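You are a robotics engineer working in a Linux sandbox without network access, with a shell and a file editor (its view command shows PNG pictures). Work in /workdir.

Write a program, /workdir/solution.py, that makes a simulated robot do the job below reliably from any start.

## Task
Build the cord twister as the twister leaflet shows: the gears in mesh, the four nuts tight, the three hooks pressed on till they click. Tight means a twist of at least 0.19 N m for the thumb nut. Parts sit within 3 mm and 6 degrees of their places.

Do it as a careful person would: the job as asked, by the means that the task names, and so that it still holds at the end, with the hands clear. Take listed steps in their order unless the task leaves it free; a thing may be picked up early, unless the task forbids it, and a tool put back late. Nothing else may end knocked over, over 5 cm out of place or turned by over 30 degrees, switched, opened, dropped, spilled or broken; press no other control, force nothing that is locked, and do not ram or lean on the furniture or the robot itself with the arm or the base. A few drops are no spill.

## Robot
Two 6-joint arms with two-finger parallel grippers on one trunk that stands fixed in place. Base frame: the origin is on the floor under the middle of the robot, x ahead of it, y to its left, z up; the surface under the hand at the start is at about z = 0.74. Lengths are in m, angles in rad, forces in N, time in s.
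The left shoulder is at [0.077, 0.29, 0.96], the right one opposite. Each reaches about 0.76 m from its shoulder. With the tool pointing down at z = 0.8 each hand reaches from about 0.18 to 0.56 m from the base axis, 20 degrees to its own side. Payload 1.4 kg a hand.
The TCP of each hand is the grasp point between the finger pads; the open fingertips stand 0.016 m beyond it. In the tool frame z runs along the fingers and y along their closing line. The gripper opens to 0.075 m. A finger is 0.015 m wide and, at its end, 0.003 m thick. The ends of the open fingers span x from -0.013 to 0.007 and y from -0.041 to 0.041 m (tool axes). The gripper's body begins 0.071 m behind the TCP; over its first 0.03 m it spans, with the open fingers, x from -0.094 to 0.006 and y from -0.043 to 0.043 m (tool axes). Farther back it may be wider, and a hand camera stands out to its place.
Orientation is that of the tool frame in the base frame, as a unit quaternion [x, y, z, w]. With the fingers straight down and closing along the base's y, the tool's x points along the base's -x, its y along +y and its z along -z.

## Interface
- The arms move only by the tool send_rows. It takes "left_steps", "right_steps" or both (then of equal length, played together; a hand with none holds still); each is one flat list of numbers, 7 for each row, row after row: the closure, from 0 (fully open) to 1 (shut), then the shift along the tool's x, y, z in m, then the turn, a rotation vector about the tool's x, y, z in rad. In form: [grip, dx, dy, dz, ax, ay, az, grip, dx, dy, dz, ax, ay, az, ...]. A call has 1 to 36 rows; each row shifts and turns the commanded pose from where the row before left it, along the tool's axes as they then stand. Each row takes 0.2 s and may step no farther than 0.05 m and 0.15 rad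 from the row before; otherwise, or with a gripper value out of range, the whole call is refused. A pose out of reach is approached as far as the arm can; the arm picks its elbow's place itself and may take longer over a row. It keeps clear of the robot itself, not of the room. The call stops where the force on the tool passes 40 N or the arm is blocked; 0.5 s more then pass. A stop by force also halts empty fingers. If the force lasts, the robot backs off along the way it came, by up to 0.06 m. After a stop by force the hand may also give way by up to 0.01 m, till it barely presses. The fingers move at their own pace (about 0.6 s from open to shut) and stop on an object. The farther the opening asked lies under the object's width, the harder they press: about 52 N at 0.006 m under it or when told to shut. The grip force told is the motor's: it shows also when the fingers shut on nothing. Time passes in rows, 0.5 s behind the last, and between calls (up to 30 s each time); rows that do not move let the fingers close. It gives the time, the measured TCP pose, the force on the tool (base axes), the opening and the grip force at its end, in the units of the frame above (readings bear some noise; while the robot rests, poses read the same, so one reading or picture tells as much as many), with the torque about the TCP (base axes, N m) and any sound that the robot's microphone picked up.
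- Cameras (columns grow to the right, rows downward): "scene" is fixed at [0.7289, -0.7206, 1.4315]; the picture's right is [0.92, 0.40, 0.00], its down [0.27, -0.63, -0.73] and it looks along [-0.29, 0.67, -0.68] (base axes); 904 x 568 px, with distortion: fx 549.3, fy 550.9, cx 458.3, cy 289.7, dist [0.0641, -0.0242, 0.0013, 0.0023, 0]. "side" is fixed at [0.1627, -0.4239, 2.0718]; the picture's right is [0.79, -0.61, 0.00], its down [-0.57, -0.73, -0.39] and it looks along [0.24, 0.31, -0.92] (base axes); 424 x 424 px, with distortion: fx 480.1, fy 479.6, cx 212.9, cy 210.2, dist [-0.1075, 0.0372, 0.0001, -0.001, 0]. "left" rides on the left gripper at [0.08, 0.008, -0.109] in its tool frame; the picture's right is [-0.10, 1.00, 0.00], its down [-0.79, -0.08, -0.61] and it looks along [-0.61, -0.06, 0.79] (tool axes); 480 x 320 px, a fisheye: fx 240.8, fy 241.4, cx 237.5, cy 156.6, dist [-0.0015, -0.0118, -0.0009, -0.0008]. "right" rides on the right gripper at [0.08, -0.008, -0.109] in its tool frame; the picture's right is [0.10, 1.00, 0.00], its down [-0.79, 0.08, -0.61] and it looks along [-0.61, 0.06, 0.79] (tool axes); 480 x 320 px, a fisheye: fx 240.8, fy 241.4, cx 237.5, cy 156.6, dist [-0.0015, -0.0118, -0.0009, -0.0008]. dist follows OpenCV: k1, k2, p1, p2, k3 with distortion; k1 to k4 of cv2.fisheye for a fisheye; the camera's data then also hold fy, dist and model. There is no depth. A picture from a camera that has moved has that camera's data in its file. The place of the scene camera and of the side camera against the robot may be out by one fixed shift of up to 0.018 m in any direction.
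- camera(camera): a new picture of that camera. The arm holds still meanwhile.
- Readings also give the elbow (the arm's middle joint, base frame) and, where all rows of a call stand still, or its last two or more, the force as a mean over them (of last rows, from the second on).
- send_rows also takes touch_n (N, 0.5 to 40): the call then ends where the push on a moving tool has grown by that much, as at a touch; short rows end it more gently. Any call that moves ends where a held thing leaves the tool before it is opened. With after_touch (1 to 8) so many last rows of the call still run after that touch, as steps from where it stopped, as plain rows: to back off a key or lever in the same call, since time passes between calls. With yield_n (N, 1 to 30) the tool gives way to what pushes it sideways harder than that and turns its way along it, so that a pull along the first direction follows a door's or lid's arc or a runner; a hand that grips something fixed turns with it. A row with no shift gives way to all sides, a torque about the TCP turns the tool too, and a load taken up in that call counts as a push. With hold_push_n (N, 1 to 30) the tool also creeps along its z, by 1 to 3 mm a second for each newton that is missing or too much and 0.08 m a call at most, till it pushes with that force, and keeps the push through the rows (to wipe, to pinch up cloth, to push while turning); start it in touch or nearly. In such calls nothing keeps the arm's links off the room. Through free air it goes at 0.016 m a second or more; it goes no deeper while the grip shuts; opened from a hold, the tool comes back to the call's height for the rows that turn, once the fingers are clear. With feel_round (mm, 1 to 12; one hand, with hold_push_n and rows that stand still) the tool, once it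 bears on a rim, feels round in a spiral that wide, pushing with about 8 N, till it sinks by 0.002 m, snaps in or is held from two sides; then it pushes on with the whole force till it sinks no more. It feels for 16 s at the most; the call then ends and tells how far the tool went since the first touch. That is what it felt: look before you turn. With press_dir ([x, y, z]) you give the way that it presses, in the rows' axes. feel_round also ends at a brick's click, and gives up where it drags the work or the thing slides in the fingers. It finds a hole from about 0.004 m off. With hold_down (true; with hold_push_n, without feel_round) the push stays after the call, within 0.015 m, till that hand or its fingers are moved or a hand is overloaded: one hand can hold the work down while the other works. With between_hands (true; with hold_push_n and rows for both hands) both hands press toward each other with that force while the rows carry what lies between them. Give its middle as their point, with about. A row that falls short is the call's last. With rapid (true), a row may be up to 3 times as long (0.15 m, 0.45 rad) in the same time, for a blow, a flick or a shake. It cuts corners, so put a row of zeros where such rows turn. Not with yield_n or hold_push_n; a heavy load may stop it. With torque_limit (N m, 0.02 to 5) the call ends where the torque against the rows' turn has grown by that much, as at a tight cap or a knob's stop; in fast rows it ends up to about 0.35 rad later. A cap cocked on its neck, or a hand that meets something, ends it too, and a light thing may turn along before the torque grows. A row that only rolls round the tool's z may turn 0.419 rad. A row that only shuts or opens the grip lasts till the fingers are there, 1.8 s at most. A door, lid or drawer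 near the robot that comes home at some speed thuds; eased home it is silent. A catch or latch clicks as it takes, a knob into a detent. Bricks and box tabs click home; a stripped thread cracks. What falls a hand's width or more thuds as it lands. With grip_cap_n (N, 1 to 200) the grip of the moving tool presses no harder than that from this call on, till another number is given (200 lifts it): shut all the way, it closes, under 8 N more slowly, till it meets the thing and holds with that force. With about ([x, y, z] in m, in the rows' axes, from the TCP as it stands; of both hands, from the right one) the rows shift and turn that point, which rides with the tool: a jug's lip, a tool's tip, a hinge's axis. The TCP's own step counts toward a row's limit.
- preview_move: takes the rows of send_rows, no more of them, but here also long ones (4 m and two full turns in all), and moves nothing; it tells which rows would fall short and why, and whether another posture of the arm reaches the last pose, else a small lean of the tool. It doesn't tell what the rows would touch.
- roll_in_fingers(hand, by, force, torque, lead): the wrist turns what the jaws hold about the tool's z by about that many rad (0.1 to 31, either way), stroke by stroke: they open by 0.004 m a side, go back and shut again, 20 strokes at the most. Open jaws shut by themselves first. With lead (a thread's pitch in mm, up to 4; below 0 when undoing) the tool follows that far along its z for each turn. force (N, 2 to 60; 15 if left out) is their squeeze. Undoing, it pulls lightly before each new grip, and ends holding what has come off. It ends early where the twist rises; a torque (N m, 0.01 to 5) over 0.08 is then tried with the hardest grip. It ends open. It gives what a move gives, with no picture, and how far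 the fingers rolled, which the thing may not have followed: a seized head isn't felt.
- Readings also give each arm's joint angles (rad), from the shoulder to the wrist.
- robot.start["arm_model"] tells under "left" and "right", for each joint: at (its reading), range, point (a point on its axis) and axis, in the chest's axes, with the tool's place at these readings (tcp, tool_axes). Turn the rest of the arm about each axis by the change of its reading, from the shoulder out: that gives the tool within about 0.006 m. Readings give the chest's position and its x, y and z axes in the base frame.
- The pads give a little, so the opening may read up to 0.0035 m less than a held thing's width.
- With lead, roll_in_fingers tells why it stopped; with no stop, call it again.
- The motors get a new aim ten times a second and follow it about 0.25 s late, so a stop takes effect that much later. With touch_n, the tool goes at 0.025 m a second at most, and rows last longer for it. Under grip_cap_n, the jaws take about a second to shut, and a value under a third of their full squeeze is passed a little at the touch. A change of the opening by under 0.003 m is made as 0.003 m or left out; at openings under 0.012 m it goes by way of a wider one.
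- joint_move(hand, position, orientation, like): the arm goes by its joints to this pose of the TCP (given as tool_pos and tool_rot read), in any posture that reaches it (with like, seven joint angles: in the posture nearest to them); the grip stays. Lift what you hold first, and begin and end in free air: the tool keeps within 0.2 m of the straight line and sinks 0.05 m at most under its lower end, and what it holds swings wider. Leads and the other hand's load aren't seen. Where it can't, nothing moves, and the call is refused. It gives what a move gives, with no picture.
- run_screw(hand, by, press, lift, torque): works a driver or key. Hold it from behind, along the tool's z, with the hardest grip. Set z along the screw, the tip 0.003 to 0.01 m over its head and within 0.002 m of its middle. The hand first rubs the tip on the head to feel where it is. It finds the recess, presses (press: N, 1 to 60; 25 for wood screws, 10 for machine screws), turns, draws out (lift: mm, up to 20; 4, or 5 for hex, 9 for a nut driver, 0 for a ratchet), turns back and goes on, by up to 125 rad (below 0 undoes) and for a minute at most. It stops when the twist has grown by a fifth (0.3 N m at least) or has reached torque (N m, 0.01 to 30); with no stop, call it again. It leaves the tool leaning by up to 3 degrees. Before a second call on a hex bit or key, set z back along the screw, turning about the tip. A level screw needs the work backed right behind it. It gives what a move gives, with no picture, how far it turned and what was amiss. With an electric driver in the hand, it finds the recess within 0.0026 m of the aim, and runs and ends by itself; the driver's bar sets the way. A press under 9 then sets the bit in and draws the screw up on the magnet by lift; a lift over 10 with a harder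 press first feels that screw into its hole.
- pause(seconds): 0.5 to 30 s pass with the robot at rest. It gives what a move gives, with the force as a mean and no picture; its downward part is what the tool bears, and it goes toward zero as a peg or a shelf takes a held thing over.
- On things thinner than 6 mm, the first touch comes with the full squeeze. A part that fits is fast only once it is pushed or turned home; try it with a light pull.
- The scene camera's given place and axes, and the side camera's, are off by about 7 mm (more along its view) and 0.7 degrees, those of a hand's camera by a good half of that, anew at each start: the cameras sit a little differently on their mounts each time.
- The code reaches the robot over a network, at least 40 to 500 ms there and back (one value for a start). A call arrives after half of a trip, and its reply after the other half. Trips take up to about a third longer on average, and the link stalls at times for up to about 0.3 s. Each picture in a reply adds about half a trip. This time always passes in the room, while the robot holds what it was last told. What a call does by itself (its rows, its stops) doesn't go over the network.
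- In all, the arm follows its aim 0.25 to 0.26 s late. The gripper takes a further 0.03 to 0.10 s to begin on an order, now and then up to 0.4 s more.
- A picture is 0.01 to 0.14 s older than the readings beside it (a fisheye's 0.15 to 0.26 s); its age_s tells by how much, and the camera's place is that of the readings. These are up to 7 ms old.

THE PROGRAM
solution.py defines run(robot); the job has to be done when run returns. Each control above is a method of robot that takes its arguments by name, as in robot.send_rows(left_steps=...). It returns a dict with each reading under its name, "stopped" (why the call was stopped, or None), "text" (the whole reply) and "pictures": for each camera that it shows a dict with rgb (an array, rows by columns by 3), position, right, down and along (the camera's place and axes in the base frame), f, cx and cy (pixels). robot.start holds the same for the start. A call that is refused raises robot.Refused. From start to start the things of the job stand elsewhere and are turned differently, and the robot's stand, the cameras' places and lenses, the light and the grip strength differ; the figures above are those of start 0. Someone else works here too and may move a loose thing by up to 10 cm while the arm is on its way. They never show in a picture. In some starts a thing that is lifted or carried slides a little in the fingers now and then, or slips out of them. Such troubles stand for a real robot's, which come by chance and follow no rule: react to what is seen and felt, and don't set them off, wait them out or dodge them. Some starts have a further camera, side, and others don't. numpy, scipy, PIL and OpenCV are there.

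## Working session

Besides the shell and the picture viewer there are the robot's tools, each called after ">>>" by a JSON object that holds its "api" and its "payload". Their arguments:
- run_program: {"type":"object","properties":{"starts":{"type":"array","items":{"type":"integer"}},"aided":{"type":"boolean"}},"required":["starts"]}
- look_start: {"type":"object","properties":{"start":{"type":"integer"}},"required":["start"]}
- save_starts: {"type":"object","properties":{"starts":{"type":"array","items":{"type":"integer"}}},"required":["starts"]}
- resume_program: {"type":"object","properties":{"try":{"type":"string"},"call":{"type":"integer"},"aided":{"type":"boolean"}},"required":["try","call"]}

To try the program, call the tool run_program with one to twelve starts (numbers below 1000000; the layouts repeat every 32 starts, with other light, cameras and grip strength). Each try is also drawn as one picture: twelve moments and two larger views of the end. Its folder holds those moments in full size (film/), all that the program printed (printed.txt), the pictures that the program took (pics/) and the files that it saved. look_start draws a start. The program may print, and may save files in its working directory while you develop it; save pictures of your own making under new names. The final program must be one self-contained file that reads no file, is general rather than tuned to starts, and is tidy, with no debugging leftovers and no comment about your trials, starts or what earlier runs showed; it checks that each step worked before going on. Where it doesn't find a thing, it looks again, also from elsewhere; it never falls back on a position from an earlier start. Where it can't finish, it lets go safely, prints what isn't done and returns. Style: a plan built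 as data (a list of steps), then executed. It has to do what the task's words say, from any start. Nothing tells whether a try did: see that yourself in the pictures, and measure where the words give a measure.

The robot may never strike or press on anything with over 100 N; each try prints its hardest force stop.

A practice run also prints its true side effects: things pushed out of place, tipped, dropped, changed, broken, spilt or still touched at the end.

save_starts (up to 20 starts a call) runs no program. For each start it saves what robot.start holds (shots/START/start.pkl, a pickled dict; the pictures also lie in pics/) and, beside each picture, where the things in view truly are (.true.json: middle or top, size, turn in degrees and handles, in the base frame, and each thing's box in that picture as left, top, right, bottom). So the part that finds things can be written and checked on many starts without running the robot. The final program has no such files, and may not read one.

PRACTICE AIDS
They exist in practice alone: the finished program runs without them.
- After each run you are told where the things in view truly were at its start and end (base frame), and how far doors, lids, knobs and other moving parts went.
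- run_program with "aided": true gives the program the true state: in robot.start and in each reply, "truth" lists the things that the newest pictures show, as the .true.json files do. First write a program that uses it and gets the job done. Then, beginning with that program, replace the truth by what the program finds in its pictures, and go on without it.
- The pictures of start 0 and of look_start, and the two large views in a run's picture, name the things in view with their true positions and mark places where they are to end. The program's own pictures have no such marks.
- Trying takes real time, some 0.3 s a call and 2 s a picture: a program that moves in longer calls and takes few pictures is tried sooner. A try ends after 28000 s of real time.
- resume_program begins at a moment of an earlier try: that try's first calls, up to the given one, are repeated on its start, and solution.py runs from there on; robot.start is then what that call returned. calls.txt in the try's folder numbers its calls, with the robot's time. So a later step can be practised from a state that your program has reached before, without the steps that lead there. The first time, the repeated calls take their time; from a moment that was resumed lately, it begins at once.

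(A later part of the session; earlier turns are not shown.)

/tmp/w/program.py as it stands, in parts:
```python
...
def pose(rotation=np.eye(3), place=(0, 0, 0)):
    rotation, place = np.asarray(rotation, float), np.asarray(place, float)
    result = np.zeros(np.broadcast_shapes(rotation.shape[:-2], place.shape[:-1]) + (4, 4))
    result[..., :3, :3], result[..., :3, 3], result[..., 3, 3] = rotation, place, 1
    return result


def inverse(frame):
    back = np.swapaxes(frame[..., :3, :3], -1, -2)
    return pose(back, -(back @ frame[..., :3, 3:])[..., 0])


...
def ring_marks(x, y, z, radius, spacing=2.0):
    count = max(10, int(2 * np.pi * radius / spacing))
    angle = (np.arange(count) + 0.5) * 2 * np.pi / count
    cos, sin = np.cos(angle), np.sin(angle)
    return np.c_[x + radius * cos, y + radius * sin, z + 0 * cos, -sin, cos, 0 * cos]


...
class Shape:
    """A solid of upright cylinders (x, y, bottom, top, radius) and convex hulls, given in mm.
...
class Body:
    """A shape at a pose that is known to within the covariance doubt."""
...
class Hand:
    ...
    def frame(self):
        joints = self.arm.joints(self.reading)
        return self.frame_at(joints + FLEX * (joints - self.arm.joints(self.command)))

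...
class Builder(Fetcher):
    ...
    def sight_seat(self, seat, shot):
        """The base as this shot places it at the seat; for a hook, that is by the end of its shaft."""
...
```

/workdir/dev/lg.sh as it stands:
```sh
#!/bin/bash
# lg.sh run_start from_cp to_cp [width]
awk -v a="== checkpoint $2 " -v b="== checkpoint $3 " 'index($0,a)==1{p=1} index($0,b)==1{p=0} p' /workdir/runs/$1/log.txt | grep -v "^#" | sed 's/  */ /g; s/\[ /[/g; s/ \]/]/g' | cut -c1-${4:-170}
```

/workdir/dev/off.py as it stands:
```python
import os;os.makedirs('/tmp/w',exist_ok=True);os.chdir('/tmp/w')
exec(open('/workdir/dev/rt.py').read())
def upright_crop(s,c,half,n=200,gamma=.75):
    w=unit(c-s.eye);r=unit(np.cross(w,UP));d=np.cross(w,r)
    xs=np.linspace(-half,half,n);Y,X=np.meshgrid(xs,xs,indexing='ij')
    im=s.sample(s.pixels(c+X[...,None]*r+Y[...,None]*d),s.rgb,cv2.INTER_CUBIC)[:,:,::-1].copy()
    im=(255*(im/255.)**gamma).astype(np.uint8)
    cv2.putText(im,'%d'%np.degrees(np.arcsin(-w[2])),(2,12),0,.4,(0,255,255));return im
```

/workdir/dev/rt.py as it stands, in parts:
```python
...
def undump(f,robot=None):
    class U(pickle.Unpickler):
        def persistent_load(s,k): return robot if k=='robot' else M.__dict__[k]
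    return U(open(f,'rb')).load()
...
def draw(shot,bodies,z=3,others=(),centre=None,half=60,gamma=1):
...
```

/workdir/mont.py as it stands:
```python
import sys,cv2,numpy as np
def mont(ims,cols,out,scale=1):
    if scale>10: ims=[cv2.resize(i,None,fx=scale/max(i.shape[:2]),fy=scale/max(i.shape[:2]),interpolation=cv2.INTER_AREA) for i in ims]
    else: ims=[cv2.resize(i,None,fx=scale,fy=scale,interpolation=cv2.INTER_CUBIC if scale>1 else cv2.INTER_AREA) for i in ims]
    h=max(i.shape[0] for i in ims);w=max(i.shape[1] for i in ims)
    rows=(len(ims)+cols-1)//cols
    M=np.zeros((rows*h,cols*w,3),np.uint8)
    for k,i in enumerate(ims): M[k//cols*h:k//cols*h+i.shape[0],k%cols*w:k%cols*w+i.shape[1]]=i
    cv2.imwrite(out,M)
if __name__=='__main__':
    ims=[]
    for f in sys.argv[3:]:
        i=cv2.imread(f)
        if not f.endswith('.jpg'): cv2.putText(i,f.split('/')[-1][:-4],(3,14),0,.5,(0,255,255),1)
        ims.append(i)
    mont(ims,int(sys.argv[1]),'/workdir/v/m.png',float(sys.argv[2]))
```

```bash
cd /workdir && grep -n "thumb nut" runs/035_start43/log.txt | grep -E "IDENT|PUSH|PLAN" | head -30 | sed 's/  */ /g' | cut -c1-200; cat src/j_find.py
```

```text
110: IDENT ov[10, 11] thumb nut at [704. 7. 756.] asked [706. 6. 756.] sc 0.84 tilt 5.0 head 3.0 2.7s TRUE [ 3. -1. -1.] tilt 0 yaw -47.0
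115: IDENT ov[12, 13] thumb nut at [ 466. -226. 743.] asked [ 465. -225. 748.] sc 0.83 tilt 3.0 head 6.0 2.3s TRUE [3. 1. 4.] tilt 0 yaw -136.0
120: IDENT ov[14, 15] thumb nut at [ 549. -223. 744.] asked [ 549. -222. 748.] sc 0.83 tilt 3.0 head -43.0 2.4s TRUE [3. 0. 3.] tilt 0 yaw -5.0
126: IDENT ov[16, 17] thumb nut at [414. 167. 754.] asked [416. 169. 756.] sc 0.84 tilt 3.0 head -10.0 2.5s TRUE [4. 1. 1.] tilt 0 yaw 177.0
175: PLAN thumb nut at [704. 7. 755.] spots 0 0.0s -> None
176: PLAN thumb nut at [704. 7. 755.] spots 0 0.0s -> None
177: PUSH thumb nut at [ 116. -110. -23.] 0s right gap 0 tilt 60.0 q [ 22. 85. 34. 2. 24. -72.] by [-90. 0. 0.]
190: IDENT ov[38, 39] thumb nut at [583. 9. 759.] asked [614. 7. 756.] sc 0.00 tilt 54.0 head -142.0 2.9s TRUE [80. -7. 1.] tilt 90 yaw -104.0
204: IDENT ov[40, 41] thumb nut at [662. 2. 762.] asked [662. 4. 756.] sc 0.79 tilt 89.0 head 166.0 2.6s TRUE [ 1. 0. -2.] tilt 90 yaw -104.0
205: PLAN thumb nut at [662. 2. 760.] spots 0 0.1s -> None
206: PLAN thumb nut at [662. 2. 760.] spots 0 0.1s -> None
207: PUSH thumb nut at [ 74. -114. -18.] 1s right gap 0 tilt 45.0 q [ 26. 80. 39. 16. -7. 107.] by [-58. -16. 0.]
219: IDENT ov[43, 44] thumb nut at [630. -2. 751.] asked [604. -14. 756.] sc 0.75 tilt 6.0 head -49.0 2.4s TRUE [ 4. -0. 4.] tilt 180 yaw -98.0
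680: PLAN thumb nut at [630. -2. 755.] spots 0 0.2s -> left cost 1.3 w 25 tilt 50>50 final True to [646. 174. 824.]
790: IDENT ov[118, 119] thumb nut at [646. 175. 827.] asked [647. 175. 825.] sc 0.83 tilt 179.0 head -33.0 2.7s TRUE [ 2. -2. -2.] tilt 180 yaw -128.0
791: PLAN thumb nut at [646. 175. 824.] spots 0 0.0s -> None
792: PLAN thumb nut at [414. 167. 755.] spots 0 0.2s -> left cost 1.0 w 25 tilt 35>35 final True to [646. 174. 824.]
1156: IDENT ov[150, 151] thumb nut at [ 414. -115. 757.] asked [ 415. -115. 756.] sc 0.86 tilt 5.0 head -8.0 1.8s TRUE [ 5. 2. -2.] tilt 0 yaw 145.0
1157: PLAN thumb nut at [646. 175. 824.] spots 0 0.0s -> None
1158: PLAN thumb nut at [ 414. -115. 755.] spots 0 0.1s -> left cost 1.0 w 25 tilt 40>40 final True to [646. 174. 824.]
1527: IDENT ov[182, 183] thumb nut at [414. 111. 754.] asked [413. 113. 756.] sc 0.87 tilt 4.0 head -29.0 2.0s TRUE [4. 1. 1.] tilt 0 yaw 173.0
1528: PLAN thumb nut at [646. 175. 824.] spots 0 0.0s -> None
1529: PLAN thumb nut at [414. 111. 755.] spots 0 0.1s -> left cost 1.2 w 25 tilt 50>50 final True to [646. 174. 824.]

# ---------------------------------------------------------------- finding parts

CELL = 2 * MM
BENCH = np.array([(-244, -470), (240, 470)]) * MM


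def tones(rgb):
    """Brightness (as a logarithm), yellowness and redness of colours."""
    red, green, blue = np.moveaxis(rgb, -1, 0)
    total = red + green + blue + 25
    return np.stack([np.log(total), (green - blue) / total, (red - green) / total], -1)


def blurred(image, sigma):
    return cv2.GaussianBlur(np.asarray(image, np.float32), (0, 0), sigma / CELL)


def bench_level(base, points):
    """The height of the mat or the table under the points."""
    local = apply(inverse(base.frame), points)[..., :2]
    return np.where(((local > MAT.low[:2]) & (local < MAT.high[:2])).all(-1), MAT_LEVEL, TABLE_LEVEL)


class Chart:
    """The bench as seen from above, merged from several shots, at a height over it.

    Its layers tell how much detail, darkness, yellow and red each cell has beyond the bench around it.
    """

    def __init__(self, base, shots, screens, height):
        x, y = np.meshgrid(*[np.arange(low, high, CELL) for low, high in BENCH.T], indexing="ij")
        self.points = apply(base.frame, np.dstack([x, y, 0 * x]).reshape(-1, 3)).reshape(x.shape + (3,))
        self.points[..., 2] = bench_level(base, self.points) + height
        coarse = self.points[1::3, 1::3]
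        total, self.weight = np.zeros(x.shape + (4,)), np.zeros(x.shape)
        for shot in shots:
            rays = coarse.reshape(-1, 3) - shot.eye
            behind = shot.eye + rays * (1 - height / rays[:, 2:])
            seen = shot.shows(behind, screens, grown=3 * MM) & (apply(inverse(base.frame), behind)[:, 0] > TABLE.low[0])
            seen = cv2.resize(np.float32(seen).reshape(coarse.shape[:2]), x.shape[::-1]) > 0.5
            if seen.any():
                rays = self.points - shot.eye
                weight = seen * np.clip(blurred(seen, 4 * MM) * 2.5 - 1.2, 0, 1) * rays[..., 2] ** 2 / (rays * rays).sum(-1) ** 2.5
                total += weight[..., None] * self.measure(tones(shot.sample(shot.pixels(self.points))), seen)
                self.weight += weight
        self.layer = dict(zip(("detail", "dark", "yellow", "red"), np.moveaxis(total, -1, 0) / (self.weight + 3)))

    @staticmethod
    def measure(tone, seen):
        def mean(values, sigma):
            return blurred(values * seen[..., None], sigma) / (blurred(seen, sigma)[..., None] + 0.02)

        smooth = mean(tone, 3 * MM)
        across, down = np.gradient(tone[..., 0])
        xx, xy, yy = np.moveaxis(mean(np.dstack([across * across, across * down, down * down]), 5 * MM), -1, 0)
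        detail = np.sqrt(np.maximum((xx + yy) / 2 - np.hypot((xx - yy) / 2, xy), 0))
        dark = mean(tone, 30 * MM)[..., 0] - smooth[..., 0]
        return np.dstack([detail, dark, smooth[..., 1:] - np.median(tone[seen][:, 1:], 0)])

    def places(self, kind):
        """Places that look like a part of the kind, the likeliest first."""
        layer, (size, least) = self.layer[kind.colour], LOOKS[kind.colour]
        if kind is LID:
            layer, size, least = np.minimum(layer, 0.1), 40 * MM, 0.04
        plain = np.clip(1.5 - np.hypot(self.layer["yellow"], self.layer["red"]) / 0.1, 0, 1)
        layer = blurred(layer * (plain if kind.colour in ("dark", "detail") else 1), size)
        top = cv2.dilate(layer, cv2.getStructuringElement(cv2.MORPH_ELLIPSE, (2 * int(20 * MM / CELL) + 1,) * 2))
        cells = np.argwhere((layer >= top) & (layer > least))
        return [self.points[cell] for cell in sorted(map(tuple, cells), key=lambda cell: -layer[cell])]

    def cloth(self):
        """The blue-green cloth as a body, if it is on the chart."""
        teal = cv2.erode(np.uint8(self.layer["red"] < -0.1), np.ones((7, 7), np.uint8))
        count, labels, stats, _ = cv2.connectedComponentsWithStats(teal)
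        if count < 2 or stats[1:, 4].max() < 100:
            return []
        rim = self.points[labels == 1 + stats[1:, 4].argmax()][:, :2] / MM
        return [Body(Shape(hulls=[[(x, y, z) for x, y in rim[ConvexHull(rim).vertices] for z in (0, 55)]]),
                     pose(place=TABLE_LEVEL * UP))]


# For each layer of the chart: the size of a part's mark on it, and the least height of that mark.
LOOKS = {"red": (12 * MM, 0.06), "yellow": (4 * MM, 0.07), "dark": (4 * MM, 0.3), "detail": (5 * MM, 0.03)}


def find_leaflet(base, shots):
    """The leaflet's body, from the step in brightness along its foot and its sides."""
    slope = unit(LEAFLET.corners[0][1] - LEAFLET.corners[0][0])
    foot = np.outer(np.linspace(-0.15, 0.15, 16), [0, 1, 0])
    sides = np.vstack([np.outer(np.linspace(0.02, 0.12, 6), slope) + [0, y, 0] for y in (-0.212, 0.212)])

    def best(frames, edge, inward):
        total = 0
        for shot in shots:
            points = apply(frames, np.vstack([edge + 7 * MM * inward, edge - 7 * MM * inward])).reshape(-1, 3)
            light = tones(shot.sample(shot.pixels(points).reshape(len(frames), -1, 2)))[..., 0].reshape(len(frames), 2, -1)
            seen = shot.shows(points).reshape(light.shape).all(1)
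            total = total + (np.clip(light[:, 0] - light[:, 1], -0.4, 0.4) * seen).sum(1)
        return frames[total.argmax()]

    ahead, yaw = grid(np.arange(-34, 50, 3) * MM, np.radians(np.arange(-10, 11, 2)))
    frame = best(base.frame @ pose(about("z", yaw), LEAFLET_PLACE + np.outer(ahead, [1, 0, 0])), foot, slope)
    along = frame @ pose(place=np.outer(np.arange(-60, 61, 3) * MM, [0, 1, 0]))
    return Body(LEAFLET, best(along, sides, -np.sign(sides) * [0, 1, 0]))


def attitudes(tilt, fineness=22):
    """Rotations that give a part's axis the tilt (in degrees), with headings all round."""
    count = 1 + int(fineness * abs(np.sin(tilt * DEG)))
    return about("z", np.arange(count) * 2 * np.pi / count) @ about("y", tilt * DEG)


def colour_fits(kind, shot, body):
    """Whether the picture has the kind's colour where the body is."""
    inner = apply(body.frame, 0.3 * body.shape.middle + 0.7 * body.shape.skin)
    around = body.middle + ring_marks(0, 0, 0, body.shape.radius + 8 * MM, 4 * MM)[:, :3]
    light, yellow, red = np.moveaxis(tones(shot.sample(shot.pixels(inner)))
                                     - np.median(tones(shot.sample(shot.pixels(around))), 0), -1, 0)
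    share = {"red": red > 0.1, "yellow": (yellow > 0.05) & (red < 2 * yellow), "dark": light < -0.5,
             "detail": (np.hypot(yellow, red) < 0.1) & (light > -0.9)}[kind.colour].mean()
    return share > 0.4


def follow(kind, body, shots, others):
    """The body after matching it in the shots, which may disagree a little, and how well it fits them."""
    for shot in shots + shots:
        body = track(Body(body.shape, body.frame, body.doubt + spread(3 * MM, 1 * DEG)), shot, others)[0]
    body = Body(body.shape, body.frame, spread(3 * MM, 0.5 * DEG))
    scores, shares = np.transpose([track(body, shot, others)[1:] for shot in shots])
    core = apply(body.frame, kind.core)[None]
    clashes = any(other.distance(core)[0] < 3 * MM for other in others if isinstance(other, Part) or other.shape is RACK)
    likely = not clashes and any(colour_fits(kind, shot, body) for shot in shots)
    return body, likely * scores @ shares / max(shares.sum(), 0.55 * len(shots))


def likeliest(fits, shots, others):
    """Of pairs of a body and how well it fits the shots, the best; the more of it is in view, the better."""
    return max(fits, key=lambda fit: fit[1] * sum(len(shot.outline(fit[0], others)[0]) for shot in shots) ** 0.25)


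def red_outlines(place, level, shots, others):
    """Frames of the drive gear on the level whose outline is most like the red patch near the place."""
    frames = [[laid_on(DRIVE_GEAR, axes, np.r_[place[:2], level]) for axes in attitudes(tilt, 60)]
              for tilt in DRIVE.tilts + DRIVE.leans]
    views = []
    for shot in shots:
        across = about("z", heading(place - shot.eye))[:, 1]
        offsets = np.stack(grid(*[np.arange(-54, 55, 3) * MM] * 2), -1)
        points = place + offsets @ [across, np.cross(across, unit(place - shot.eye))]
        points = points[shot.shows(points, [body for body in others if body.shape is not MAT])]
        red = tones(shot.sample(shot.pixels(points)))[:, 2] > 0.24 if len(points) else []
        if np.sum(red) > 10:
            views.append((shot, 2 * points - shot.eye, red))

    def covering(frame):
        overlap, shifts = 0, [np.zeros(3)] * (not views)
        for shot, behind, red in views:
            shifts.append(np.zeros(3))
            for _ in range(3):
                covered = Body(DRIVE_DISC, shifted(frame, shifts[-1])).hides(shot.eye, behind)
                if covered.any():
                    seen, due = shot.on_level(shot.pixels([behind[red].mean(0), behind[covered].mean(0)]), place[2])
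                    shifts[-1] = shifts[-1] + seen - due
            overlap += (red & covered).sum() / (red | covered).sum()
        return overlap, shifted(frame, np.mean(shifts, 0))

    peaks = []
    for ring in frames:
        found = [covering(frame) for frame in ring]
        peaks += [found[k] for k in range(len(ring)) if found[k][0] >= max(found[k - 1][0], found[k + 1 - len(ring)][0])]
    return [frame for _, frame in sorted(peaks, key=lambda peak: -peak[0])[:5]]


def identify(kind, place, level, shots, others):
    """The pose of a part of the kind that rests on the level near the place, and how well it fits the shots."""
    shape = kind.shape
    doubt = spread(np.array([1, 1, 0.3]) * np.clip(0.3 * shape.radius, 6 * MM, 12 * MM), 7 * DEG)
    others = [b for b in others if b.distance(place[None], 0.15)[0] < 0.15]

    def rough(frame):
        return sum(shot.slide(Body(shape, frame, doubt), others)[1] for shot in shots)

    def tried(frame, flaw, count):
        fits = [follow(kind, Body(shape, twisted, doubt), shots, others)
                for twisted in sorted(frame @ twists, key=rough, reverse=True)[:count]]
        return [(body, score - flaw) for body, score in fits]

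    steps = {0: 1, 1: 60 if kind is LID else 8}.get(kind.teeth, 3)
    twists = pose(about("z", np.arange(steps) * 2 * np.pi / max(kind.teeth, 1) / steps))
    if kind is DRIVE:
        fits = [found for frame in red_outlines(place, level, shots, others) for found in tried(frame, -0.06, 2)]
        return likeliest(fits, shots, others)
    guesses = []
    for tilt in kind.tilts + kind.leans:
        frames = [laid_on(shape, axes, np.r_[place[:2], level]) for axes in attitudes(tilt)]
        if kind is STRAND_HOOK:
            frames += [shifted(frame, (place - apply(frame, kind.core)) * [1, 1, 0]) for frame in frames]
        flaw = 0.04 * (tilt in kind.leans)
        scores = np.array([rough(frame) for frame in frames]) - 2 * flaw
        guesses += [(score + (score == scores.max() and not flaw), frame, flaw) for score, frame in zip(scores, frames)]
    guesses = sorted(guesses, key=lambda guess: -guess[0])[:10]
    fits = [found for _, frame, flaw in guesses for found in tried(frame, flaw, max(1, 6 // len(guesses)))]
    best = likeliest(fits, shots, others)[0].frame
    if abs(best[2, 2]) < 0.7 and not kind.meshes:
        fits += tried(best, 0, 2) + tried(best @ pose(FLIPPED, 2 * kind.core), 0, 3)
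    return likeliest(fits, shots, others)
```

```bash
cd /workdir && cat src/e_vision.py && cd runs/035_start43/ov && python /workdir/mont.py 5 260 043.jpg 044.jpg 106.jpg 107.jpg 108.jpg 109.jpg 110.jpg 112.jpg 118.jpg 119.jpg; ls -la /workdir/v/m.png
```

```text
# ---------------------------------------------------------------- pictures

# How many pixels white spreads into black in a picture.
BLOOM = 0.7


class Shot:
    """One picture with its lens, the camera's pose and the bodies of the hand that took it."""

    def __init__(self, picture):
        self.rgb = np.asarray(picture["rgb"])
        self.focal = np.array([picture["f"], picture.get("fy", picture["f"])], float)
        self.centre = np.array([picture["cx"], picture["cy"]], float)
        self.lens = np.array(picture.get("dist", np.zeros(5)), float)
        self.fisheye = picture.get("model") == "fisheye"
        axes = np.array([picture["right"], picture["down"], picture["along"]], float).T
        self.told = pose(Rotation.from_matrix(axes).as_matrix(), picture["position"])
        self.frame, self.blockers = self.told, []
        self.prepare()

    def prepare(self):
        self.image = cv2.GaussianBlur(self.rgb.astype(np.float32), (0, 0), 0.7)
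        across, down = (cv2.Sobel(self.image, cv2.CV_32F, *order, scale=1 / 8) for order in ((1, 0), (0, 1)))
        xx, xy, yy = (across * across).sum(2), (across * down).sum(2), (down * down).sum(2)
        self.grain = np.sqrt(np.median(xx + yy))
        self.slant = np.dstack([xx - yy, 2 * xy]) / (xx + yy + (3 + 2 * self.grain) ** 2)[..., None]

    @property
    def eye(self):
        return self.frame[:3, 3]

    def from_tool(self):
        """The same shot in the axes of its tool."""
        shot, back = copy.copy(self), inverse(self.tool)
        shot.frame, shot.blockers = back @ self.frame, [Body(b.shape, back @ b.frame) for b in self.blockers]
        return shot

    def pixels(self, points):
        local = (np.asarray(points) - self.eye) @ self.frame[:3, :3]
        x, y, z = np.moveaxis(local, -1, 0)
        k = self.lens
        if self.fisheye:
            radius = np.hypot(x, y) + 1e-12
            angle = np.arctan2(radius, z)
            square = np.minimum(angle * angle, 2)
            gain = angle * (1 + square * (k[0] + square * (k[1] + square * (k[2] + square * k[3])))) / radius
            return np.stack([x * gain, y * gain], -1) * self.focal + self.centre
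        x, y = x / np.maximum(z, 1e-3), y / np.maximum(z, 1e-3)
        square = np.minimum(x * x + y * y, 1.5)
        gain = 1 + square * (k[0] + square * (k[1] + square * k[4]))
        return np.stack([x * gain + 2 * k[2] * x * y + k[3] * (square + 2 * x * x),
                         y * gain + 2 * k[3] * x * y + k[2] * (square + 2 * y * y)], -1) * self.focal + self.centre

    def rays(self, pixels):
        matrix = np.array([[self.focal[0], 0, self.centre[0]], [0, self.focal[1], self.centre[1]], [0, 0, 1]])
        straighten = cv2.fisheye.undistortPoints if self.fisheye else cv2.undistortPoints
        flat = straighten(np.array(pixels, float).reshape(-1, 1, 2), matrix, self.lens).reshape(-1, 2)
        return unit(np.c_[flat, np.ones(len(flat))]) @ self.frame[:3, :3].T

    def on_level(self, pixels, z):
        rays = self.rays(pixels)
        return self.eye + rays * ((z - self.eye[2]) / np.minimum(rays[:, 2], -0.02))[:, None]

    def shows(self, points, others=(), grown=-0.2 * MM):
        """Which points are inside the picture and behind neither the hand nor the other bodies."""
        pixels = self.pixels(points)
        seen = ((pixels > 3) & (pixels < np.array(self.rgb.shape[1::-1]) - 4)).all(1)
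        if self.fisheye:
            seen &= np.linalg.norm((pixels - self.centre) / self.focal, axis=1) < 1
        for body, margin in [(b, 1.5 * MM) for b in self.blockers] + [(b, grown) for b in others]:
            if seen.any():
                rays, centre = points[seen] - self.eye, body.middle - self.eye
                along = np.clip(rays @ centre / (rays * rays).sum(1), 0, 1)
                near = np.linalg.norm(along[:, None] * rays - centre, axis=1) < body.shape.radius + 2 * abs(margin)
                if near.any():
                    near = np.flatnonzero(seen)[near]
                    seen[near] = ~body.hides(self.eye, points[near], grown=margin)
        return seen

    def sample(self, pixels, image=None, smooth=cv2.INTER_LINEAR):
        image = self.image if image is None else image
        pixels = np.asarray(pixels, np.float32)
        flat = pixels.reshape(-1, 1, 2) if pixels.ndim < 3 else pixels
        values = cv2.remap(image, flat, None, smooth, borderMode=cv2.BORDER_REPLICATE)
        return values.reshape(pixels.shape[:-1] + image.shape[2:])

    def outline(self, body, others=()):
        """The body's visible edge points, their pixels and edge normals, and the share in view."""
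        eye = apply(inverse(body.frame), self.eye)
        local, directions = body.shape.edges(eye)
        facing = ~body.shape.hides(eye, local)
        local, directions = local[facing], directions[facing]
        seen = self.shows(apply(body.frame, local), others)
        local, directions = local[seen], directions[seen]
        pixels = self.pixels(apply(body.frame, local))
        along = unit(self.pixels(apply(body.frame, local + 1e-4 * directions)) - pixels)
        return local, pixels, np.c_[-along[:, 1], along[:, 0]], seen.mean()

    def agreement(self, pixels, normals):
        """Per edge point, from 1 on an edge that runs the right way to -1 on one that runs across."""
        double = np.c_[normals[:, 0] ** 2 - normals[:, 1] ** 2, 2 * normals[:, 0] * normals[:, 1]]
        return (self.sample(pixels, self.slant) * double).sum(-1)

    def nearest_edges(self, pixels, normals, sigma):
        """Offsets to the likeliest edge along each normal, and how much each one counts."""
        steps = np.arange(-np.ceil(2.5 * sigma) - 0.5, np.ceil(2.5 * sigma) + 0.51, 0.5)
        lines = pixels[:, None] + steps[:, None] * normals[:, None]
        along = np.c_[normals[:, 1], -normals[:, 0]][:, None]
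        colour = sum(self.sample(lines + k * along, smooth=cv2.INTER_CUBIC) for k in (-1, 0, 1)) / 3
        slope, steps = np.linalg.norm(colour[:, 2:] - colour[:, :-2], axis=2), steps[1:-1]
        peak = (slope[:, 1:-1] >= slope[:, :-2]) & (slope[:, 1:-1] > slope[:, 2:])
        score = peak * np.minimum(slope[:, 1:-1], 25) * np.exp(-0.5 * (steps[1:-1] / sigma) ** 2)
        row, best = np.arange(len(pixels)), score.argmax(1) + 1
        before, top, after = slope[row, best - 1], slope[row, best], slope[row, best + 1]
        offsets = steps[best] + np.clip(0.25 * (before - after) / np.minimum(before - 2 * top + after, -1e-6), -1, 1)
        behind, ahead = (colour[row, np.clip(best + 1 + k, 0, len(steps) + 1)].mean(1) + 5 for k in (-3, 3))
        offsets = offsets + BLOOM * (ahead - behind) / (ahead + behind)
        return offsets, (score.max(1) > 0) * np.clip((top - 1 - self.grain) / 8, 0, 1)

    def hits(self, pixels, normals):
        """Per edge point, how well it lies on an edge of the picture (0 to 1)."""
        offsets, weights = self.nearest_edges(pixels, normals, 1.0)
        straight = self.agreement(pixels + offsets[:, None] * normals, normals)
        return weights * np.exp(-(offsets / 1.1) ** 2) * np.clip(straight * 2, 0, 1)

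    def support(self, body, others):
        """How well the points of the body's outline lie on edges, what each of them counts, and the share in view."""
        _, pixels, normals, share = self.outline(body, others)
        if len(pixels) < 8:
            return np.zeros(1), np.full(1, 1e-9), 0.0
        _, cell, crowd = np.unique(np.round(pixels / 3) @ [1, 1000], return_inverse=True, return_counts=True)
        return self.hits(pixels, normals), 1 / crowd[cell], share

    def match(self, body, others=()):
        """How well the body's outline lies on edges of the picture (0 to 1), and the share in view."""
        hits, weights, share = self.support(body, others)
        return float(np.average(hits, weights=weights)), share

    def evidence(self, body, others=()):
        """How much of the body's outline the picture confirms, less a little for the rest."""
        hits, weights, _ = self.support(body, others)
        return float((hits - 0.15) @ weights)

    def slide(self, body, others=()):
        """The body's frame, moved across the line of sight within its doubt to where it fits best, and that fit."""
        _, pixels, normals, _ = self.outline(body, others)
        if len(pixels) < 8:
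            return body.frame, 0.0
        middle = body.middle
        _, gain = jacobian(lambda step: self.pixels(middle + step), np.zeros(3))
        blur = gain @ body.doubt[:3, :3] @ gain.T + 0.01 * np.eye(2)
        reach = np.minimum(np.ceil(3 * np.sqrt(np.diag(blur) + 1)), 30)
        thin = slice(None, None, 1 + len(pixels) // 120)
        best = np.zeros(2)
        for xs, ys in ([np.arange(-r, r + 1, 2.0) for r in reach], [(-1, 0, 1)] * 2):
            shifts = best + np.stack(grid(xs, ys), -1)
            score = self.agreement(pixels[thin] + shifts[:, None], normals[thin]).mean(1)
            score -= 0.012 * (shifts @ np.linalg.inv(blur + np.eye(2)) * shifts).sum(1)
            best = shifts[score.argmax()]
        return shifted(body.frame, body.doubt[:3, :3] @ gain.T @ np.linalg.solve(blur, best)), float(score.max())


def fit(body, shots, others=(), start=None, sigmas=(2.5, 1.8, 1.3, 1.0, 1.0), noise=1.2):
    """The body's pose and doubt after matching its edges in the shots, weighed against what was known."""
    moved = Body(body.shape, body.frame if start is None else start)
    known = np.linalg.inv(body.doubt)
    normal = known
    for sigma in sigmas:
        found = []
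        for shot in shots:
            local, pixels, normals, _ = shot.outline(moved, others)
            if len(local) >= 8:
                offsets, weights = shot.nearest_edges(pixels, normals, sigma)
                targets = pixels + offsets[:, None] * normals
                weights = weights * np.clip(0.3 + 1.5 * shot.agreement(targets, normals), 0.05, 1)
                found.append((shot, local, normals, targets, weights))
        for _ in range(2):
            normal, pull = known, known @ difference(moved.frame, body.frame)
            for shot, local, normals, targets, weights in found:
                points = apply(moved.frame, local)
                miss, slope = jacobian(lambda s: ((shot.pixels(points + s) - targets) * normals).sum(1), np.zeros(3))
                slope = np.c_[slope, np.cross(points - moved.frame[:3, 3], slope)]
                weights = weights / (1 + (miss / (0.5 * sigma)) ** 2) / noise ** 2
                normal, pull = normal + slope.T @ (weights[:, None] * slope), pull + slope.T @ (weights * miss)
            moved.frame = nudged(moved.frame, -np.linalg.solve(normal, pull))
    moved.doubt = np.linalg.inv(normal)
    return moved


def track(body, shot, others=()):
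    """Follows a body into a new shot. Gives the body, how well it matches, and the share in view."""
    tries = [fit(body, [shot], others, start) for start in (body.frame, shot.slide(body, others)[0])]
    scores = [shot.match(found, others) for found in tries]
    best = int(scores[1][0] > scores[0][0] + 0.02)
    return tries[best], *scores[best]

-rw-r--r-- 1 agent agent 712327 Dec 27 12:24 /workdir/v/m.png
```

View /workdir/v/m.png

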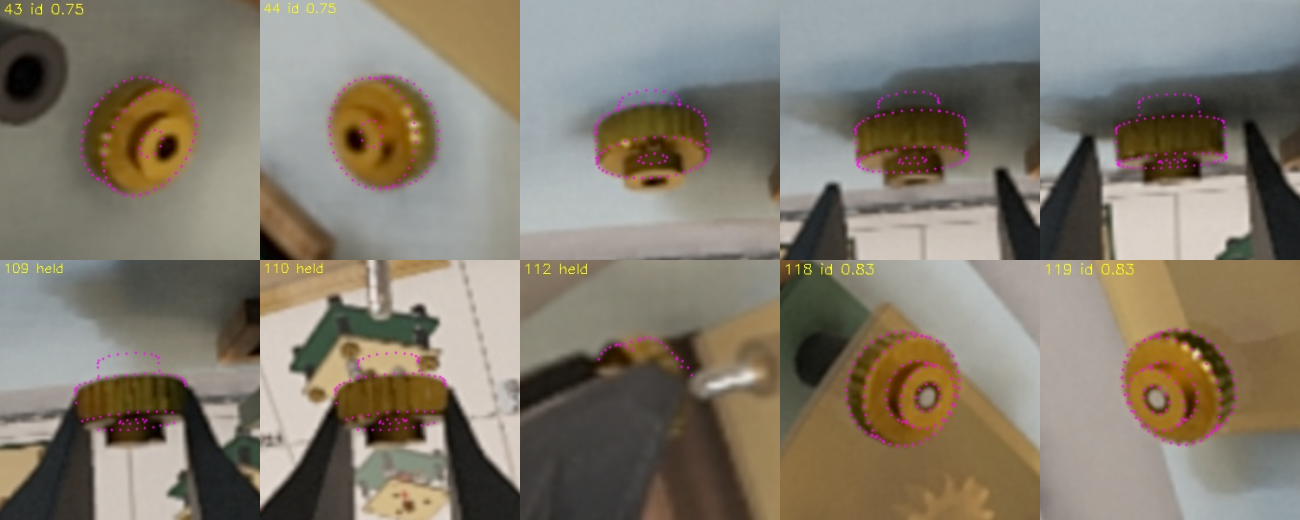

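```bash
cd /workdir && dev/lg.sh 035_start58 13 14 170 | grep -vE "SIGHT|CROSS|track" | head -70; grep checkpoint runs/035_start58/log.txt | tail -12 | cut -c1-80
```

```text
== checkpoint 13 call 563 set nut 2 on real 1200 cpu 93 MB 573
 PLAN thumb nut at [480. -44. 755.] spots 0 0.1s -> left cost 1.1 w 25 tilt 55>55 final True to [690. 58. 824.]
 INSPECT ov111 sc 0.71 sh 0.67 moved [-1.4 0. -1.]mm [0. 0.3 0.]deg at [9.4 0. 15.4] tilt 0.7 TRUE [9. -0. -1.] tilt 1 yaw -18.0
 INSPECT ov112 sc 0.64 sh 0.67 moved [-0.1 0. -0.1]mm [-0. 0.1 -0.]deg at [9.3 0.1 15.3] tilt 0.3 TRUE [9. -2. -0.] tilt 0 yaw 2.0
 LINED [-0.7 -0.2 25.7]mm [0.3 0.7 -0.3]deg
 TAP thumb nut blocked free [-0.5 0. 2.3] [0.4 1. -0.3] end [3.5 -1.3 -1.6] tilt 56
 EASE F [1.6 -0.3 10.6] axis [-0.7 0.2] z [693.3 57.5 831.7]
 ENTER False [5.8 -3.1 0.2]mm [-0.6 -1.4 -0.4]deg F [0.3 -1. 2.2]
 WATCH True 0.2s dist 262.0 elev 24.0 apart 97.0
 INSPECT ov113 sc 0.62 sh 0.66 moved [0.1 0. -0.2]mm [-0.2 0. -0.2]deg at [9.4 0.1 15.1] tilt 0.5 TRUE [9. -1. -2.] tilt 0 yaw 2.0
 INSPECT ov114 sc 0.69 sh 0.26 moved [-0.4 -0. 0.5]mm [-0. -0. 0.]deg at [9. 0.1 15.6] tilt 0.7 TRUE [8. -1. 1.] tilt 0 yaw 2.0
 LINED [-0.8 0.1 26.]mm [-0.1 0.3 -0.2]deg
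 TAP thumb nut blocked free [-0.2 -0.4 1.2] [-0.1 0.2 -0.2] end [1.3 -0.9 -1.8] tilt 57
 EASE F [1.7 -0.2 11.] axis [-0.7 0.4] z [692.2 57.4 831.8]
 ENTER False [2.6 -0.7 -0.6]mm [-0.7 -1.1 -0.1]deg F [-1.1 -0.6 2.5]
 INSPECT ov115 sc 0.60 sh 0.66 moved [0.1 0.1 -0.]mm [0. 0.1 -0.]deg at [9.1 0.1 15.6] tilt 0.5 TRUE [8. -0. -2.] tilt 1 yaw 2.0
 INSPECT ov116 sc 0.67 sh 0.24 moved [-0. -0. 0.]mm [-0. -0. 0.]deg at [9.1 0.1 15.6] tilt 0.3 TRUE [8. -0. 1.] tilt 1 yaw 2.0
 LINED [-0.6 -0.2 24.4]mm [0.2 0.1 -0.2]deg
 TAP thumb nut blocked free [-0.2 -0.3 -0.5] [0.1 -0.1 -0.2] end [2.6 -0.4 -2.1] tilt 57
 EASE F [2.3 -0.7 10.8] axis [-1.3 0.3] z [694. 58.6 832.]
 ENTER False [7.7 0.1 -5.1]mm [-0.6 -2.3 0.3]deg F [-0.7 -0.3 2.4]
 INSPECT ov117 sc 0.59 sh 0.66 moved [0.1 0.1 -0.]mm [-0.6 0.1 -0.3]deg at [9.2 0.2 15.6] tilt 0.6 TRUE [8. 0. -1.] tilt 1 yaw 3.0
 INSPECT ov118 sc 0.82 sh 0.20 moved [0.5 0. -0.7]mm [0. -0.1 0.1]deg at [9.6 0.2 14.9] tilt 0.6 TRUE [9. -1. 1.] tilt 1 yaw 3.0
 LINED [-0.6 0.6 26.]mm [0.5 0.2 0.2]deg
 TAP thumb nut blocked free [-0.1 -0.1 0.5] [0.1 0.2 0.] end [0.4 -0.4 -2.7] tilt 56
 EASE F [1.6 -0.3 8.8] axis [-0.7 0.2] z [692.1 55. 832.6]
 ENTER True [4.8 -2.8 -4.6]mm [-0.5 -1.5 -0.3]deg F [-1. 0. 1.]
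 SLID False [8. -3.4 8.7]mm [-0.7 -2.2 -0.1]deg rest 6.2
 INSPECT ov119 sc 0.62 sh 0.67 moved [0. 0.1 -0.]mm [-0. 0.1 -0.1]deg at [9.6 0.3 14.9] tilt 0.4 TRUE [9. -1. -1.] tilt 1 yaw 2.0
 INSPECT ov120 sc 0.84 sh 0.18 moved [0.4 0. -0.6]mm [-0. -0. 0.]deg at [10.1 0.3 14.3] tilt 0.3 TRUE [9. -2. 0.] tilt 1 yaw 2.0
 LINED [-0.5 -0. 25.3]mm [0.1 0.1 -0.1]deg
 TAP thumb nut blocked free [0.1 -0.1 1.3] [0.1 0.2 -0.1] end [4.2 -1.4 -1.9] tilt 57
 EASE F [0.6 0.1 8.1] axis [-1.5 0.5] z [693. 55.8 832.5]
 ENTER True [7.2 -3.2 -5.]mm [-0.7 -1.8 -0.1]deg F [-2.4 -0.7 1.]
 SLID False [10.2 -4.3 7.9]mm [-1.4 -3.4 -0.2]deg rest 6.2
 INSPECT ov121 sc 0.61 sh 0.67 moved [-0. 0. -0.1]mm [-0. 0.1 -0.]deg at [10. 0.4 14.2] tilt 0.4 TRUE [9. -2. -1.] tilt 1 yaw 2.0
 INSPECT ov122 sc 0.80 sh 0.21 moved [-0.5 -0.1 0.8]mm [-0. -0. 0.]deg at [9.6 0.3 15.] tilt 0.3 TRUE [9. -1. 1.] tilt 1 yaw 2.0
 LINED [-0.6 -0.4 24.7]mm [0.1 0.1 -0.2]deg
 TAP thumb nut blocked free [-0.1 -0.2 -0.8] [0. 0.2 0.1] end [2.4 -0.8 -2.] tilt 57
 EASE F [1.6 -0.8 10.2] axis [-0.8 0.5] z [693.9 58.1 832.1]
 ENTER True [6.3 -1.8 -4.4]mm [-0.7 -1.3 -0.2]deg F [1.1 0.2 0.5]
 SLID False [7.4 0.1 8.9]mm [-0.8 -1.5 -0.2]deg rest 6.2
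 INSPECT ov123 sc 0.58 sh 0.67 moved [0. 0. -0.]mm [-0.2 -0. -0.]deg at [9.6 0.3 14.9] tilt 0.5 TRUE [9. -0. -1.] tilt 0 yaw 2.0
 INSPECT ov124 sc 0.62 sh 0.24 moved [-0.4 -0. 0.5]mm [-0. 0. -0.]deg at [9.3 0.3 15.5] tilt 0.2 TRUE [8. -1. 1.] tilt 0 yaw 2.0
 LINED [-0.3 0.6 25.1]mm [0.3 0.1 0.]deg
 TAP thumb nut blocked free [-0.1 0.2 -0.5] [0.4 -0.1 -0.] end [1.6 -0.6 -2.3] tilt 57
 EASE F [2.3 0.6 8.6] axis [-0.8 0.] z [691.4 54.7 832.8]
 ENTER False [5.3 -1. -0.9]mm [-0.3 -1.1 0.2]deg F [-0.9 -0.3 1.7]
 INSPECT ov125 sc 0.59 sh 0.66 moved [0. -0. -0.]mm [0. 0. -0.]deg at [9.3 0.3 15.4] tilt 0.4 TRUE [8. -1. -2.] tilt 0 yaw 2.0
 INSPECT ov126 sc 0.78 sh 0.21 moved [0.1 0. -0.2]mm [-0. -0.1 -0.]deg at [9.4 0.3 15.2] tilt 0.4 TRUE [8. -2. 0.] tilt 0 yaw 2.0
 LINED [-0.2 -0. 25.4]mm [0.1 0. 0.3]deg
 TAP thumb nut blocked free [-0.3 0.5 1.] [0.1 -0.1 0.3] end [1.4 -1.1 -1.8] tilt 57
 EASE F [0.7 -1. 9.4] axis [-0.7 0.2] z [694.2 57. 832.2]
 ENTER True [4.8 0.5 -5.5]mm [-0.4 -0.9 0.4]deg F [0.7 -0.4 -0.2]
 SLID False [9.3 -1.8 8.7]mm [-0.7 -2. 0.3]deg rest 6.2
 INSPECT ov127 sc 0.58 sh 0.66 moved [0.1 -0. -0.1]mm [0. 0.1 0.]deg at [9.4 0.3 15.1] tilt 0.2 TRUE [9. -1. -1.] tilt 0 yaw 3.0
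 INSPECT ov128 sc 0.85 sh 0.21 moved [0.1 -0. -0.]mm [-0. -0. 0.1]deg at [9.5 0.3 15.1] tilt 0.2 TRUE [9. -1. 1.] tilt 0 yaw 3.0
 LINED [0.6 0.8 25.3]mm [0.2 0.4 0.1]deg
 TAP thumb nut IN free [-0.1 -0.6 -0.4] [0.2 0.3 0.1] end [0. -0.7 -6.7] tilt 56
 ENTER True [0. -0.7 -5.2]mm [0.2 0.3 0.1]deg F [-0.4 0.4 -0.4]
 EASE F [-5.2 1.9 5.8] axis [-0.2 0.1] z [689. 58.3 824.8]
 SLID True [-1.4 3.2 5.7]mm [0.2 0.5 0.4]deg rest 6.2
 GAUGE ov129 thumb nut True h 5.8 sc 0.63/ 0.55 TRUE [8. -1. 1.] tilt 0 yaw 3.0
== checkpoint 6 call 247 mesh small gear 3 real 623 cpu 79 MB 432
== checkpoint 7 call 303 slide spacer 1 on real 705 cpu 83 MB 496
== checkpoint 8 call 339 slide spacer 2 on real 760 cpu 84 MB 496
== checkpoint 9 call 378 slide spacer 3 on real 825 cpu 86 MB 496
== checkpoint 10 call 412 slide spacer 4 on real 881 cpu 87 MB 496
== checkpoint 11 call 448 put the cover on real 942 cpu 88 MB 496
== checkpoint 12 call 485 set nut 1 on real 1009 cpu 91 MB 496
== checkpoint 13 call 563 set nut 2 on real 1200 cpu 93 MB 573
== checkpoint 14 call 753 set nut 3 on real 1637 cpu 99 MB 573
== checkpoint 15 call 785 set nut 4 on real 1693 cpu 100 MB 573
== checkpoint 16 call 891 tighten nut 4 real 1920 cpu 104 MB 573
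== checkpoint 17 call 952 press hook 1 on real 2181 cpu 105 MB 573
```

```bash
cd /workdir && cat > dev/t61.py <<'EOF'
exec(open('/workdir/dev/off.py').read())
import sys
ims=[]
STUD=Shape([(0,0,40,54.3,2.8)],marks=[ring_marks(0,0,54.3,2.8)])
for a in sys.argv[1:]:
    run,n=a.split('/');d=f'/workdir/runs/035_start{run}'
    c,side,seat,base,shot=undump(f'{d}/cc/{int(n):03d}.pkl');h=c.hands[side=='right']
    load,kind,own,others,T=undump(f'{d}/ins/{int(n)-1:03d}.pkl')
    for s,b in ((own,base),(shot,c.sight_seat(seat,shot))):
        held=Body(h.load.shape,b@inverse(base)@h.frame@h.load.frame)
        stud=Body(STUD,b@pose(place=seat.place*[1,1,0]))
        mid=(held.middle+stud.middle)/2;half=int(.03*240/np.linalg.norm(mid-s.eye));z=max(2,int(round(150/half)))
        ims.append(draw(s,[held,stud],z,[],centre=mid,half=half,gamma=.75))
        ims.append(draw(s,[],z,[],centre=mid,half=half,gamma=.75))
ims=[cv2.resize(i,(320,320)) for i in ims]
cv2.imwrite('/workdir/v/m.png',np.vstack([np.hstack(ims[i:i+4]) for i in range(0,len(ims),4)]))
EOF
ls runs/035_start58/cc runs/035_start44/cc runs/035_start40/cc runs/035_start61/cc | tr '\n' ' '; python dev/t61.py 58/116 44/115 40/110 2>&1 | tail -3
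```

```text
runs/035_start40/cc: 096.pkl 098.pkl 106.pkl 108.pkl 110.pkl 112.pkl 114.pkl 122.pkl 124.pkl 126.pkl 128.pkl 130.pkl 132.pkl 134.pkl 136.pkl 138.pkl 140.pkl 148.pkl 150.pkl 152.pkl 154.pkl  runs/035_start44/cc: 097.pkl 151.pkl  runs/035_start58/cc: 060.pkl 063.pkl 094.pkl 096.pkl 104.pkl 106.pkl 114.pkl 116.pkl 118.pkl 120.pkl 122.pkl 124.pkl 126.pkl 128.pkl 143.pkl 145.pkl 147.pkl 149.pkl  runs/035_start61/cc: 091.pkl 116.pkl 124.pkl 126.pkl 128.pkl 130.pkl 139.pkl 141.pkl 143.pkl 145.pkl 147.pkl 149.pkl 151.pkl 153.pkl                           ~~~~~~^^^^^^^^^^^^^^^^^^^^^^^^^^^^
  File "<string>", line 49, in undump
FileNotFoundError: [Errno 2] No such file or directory: '/workdir/runs/035_start44/cc/115.pkl'
```

```bash
cd /workdir && python dev/t61.py 58/116 61/141 40/126 2>&1 | tail -3
```

```text
(no output)
```

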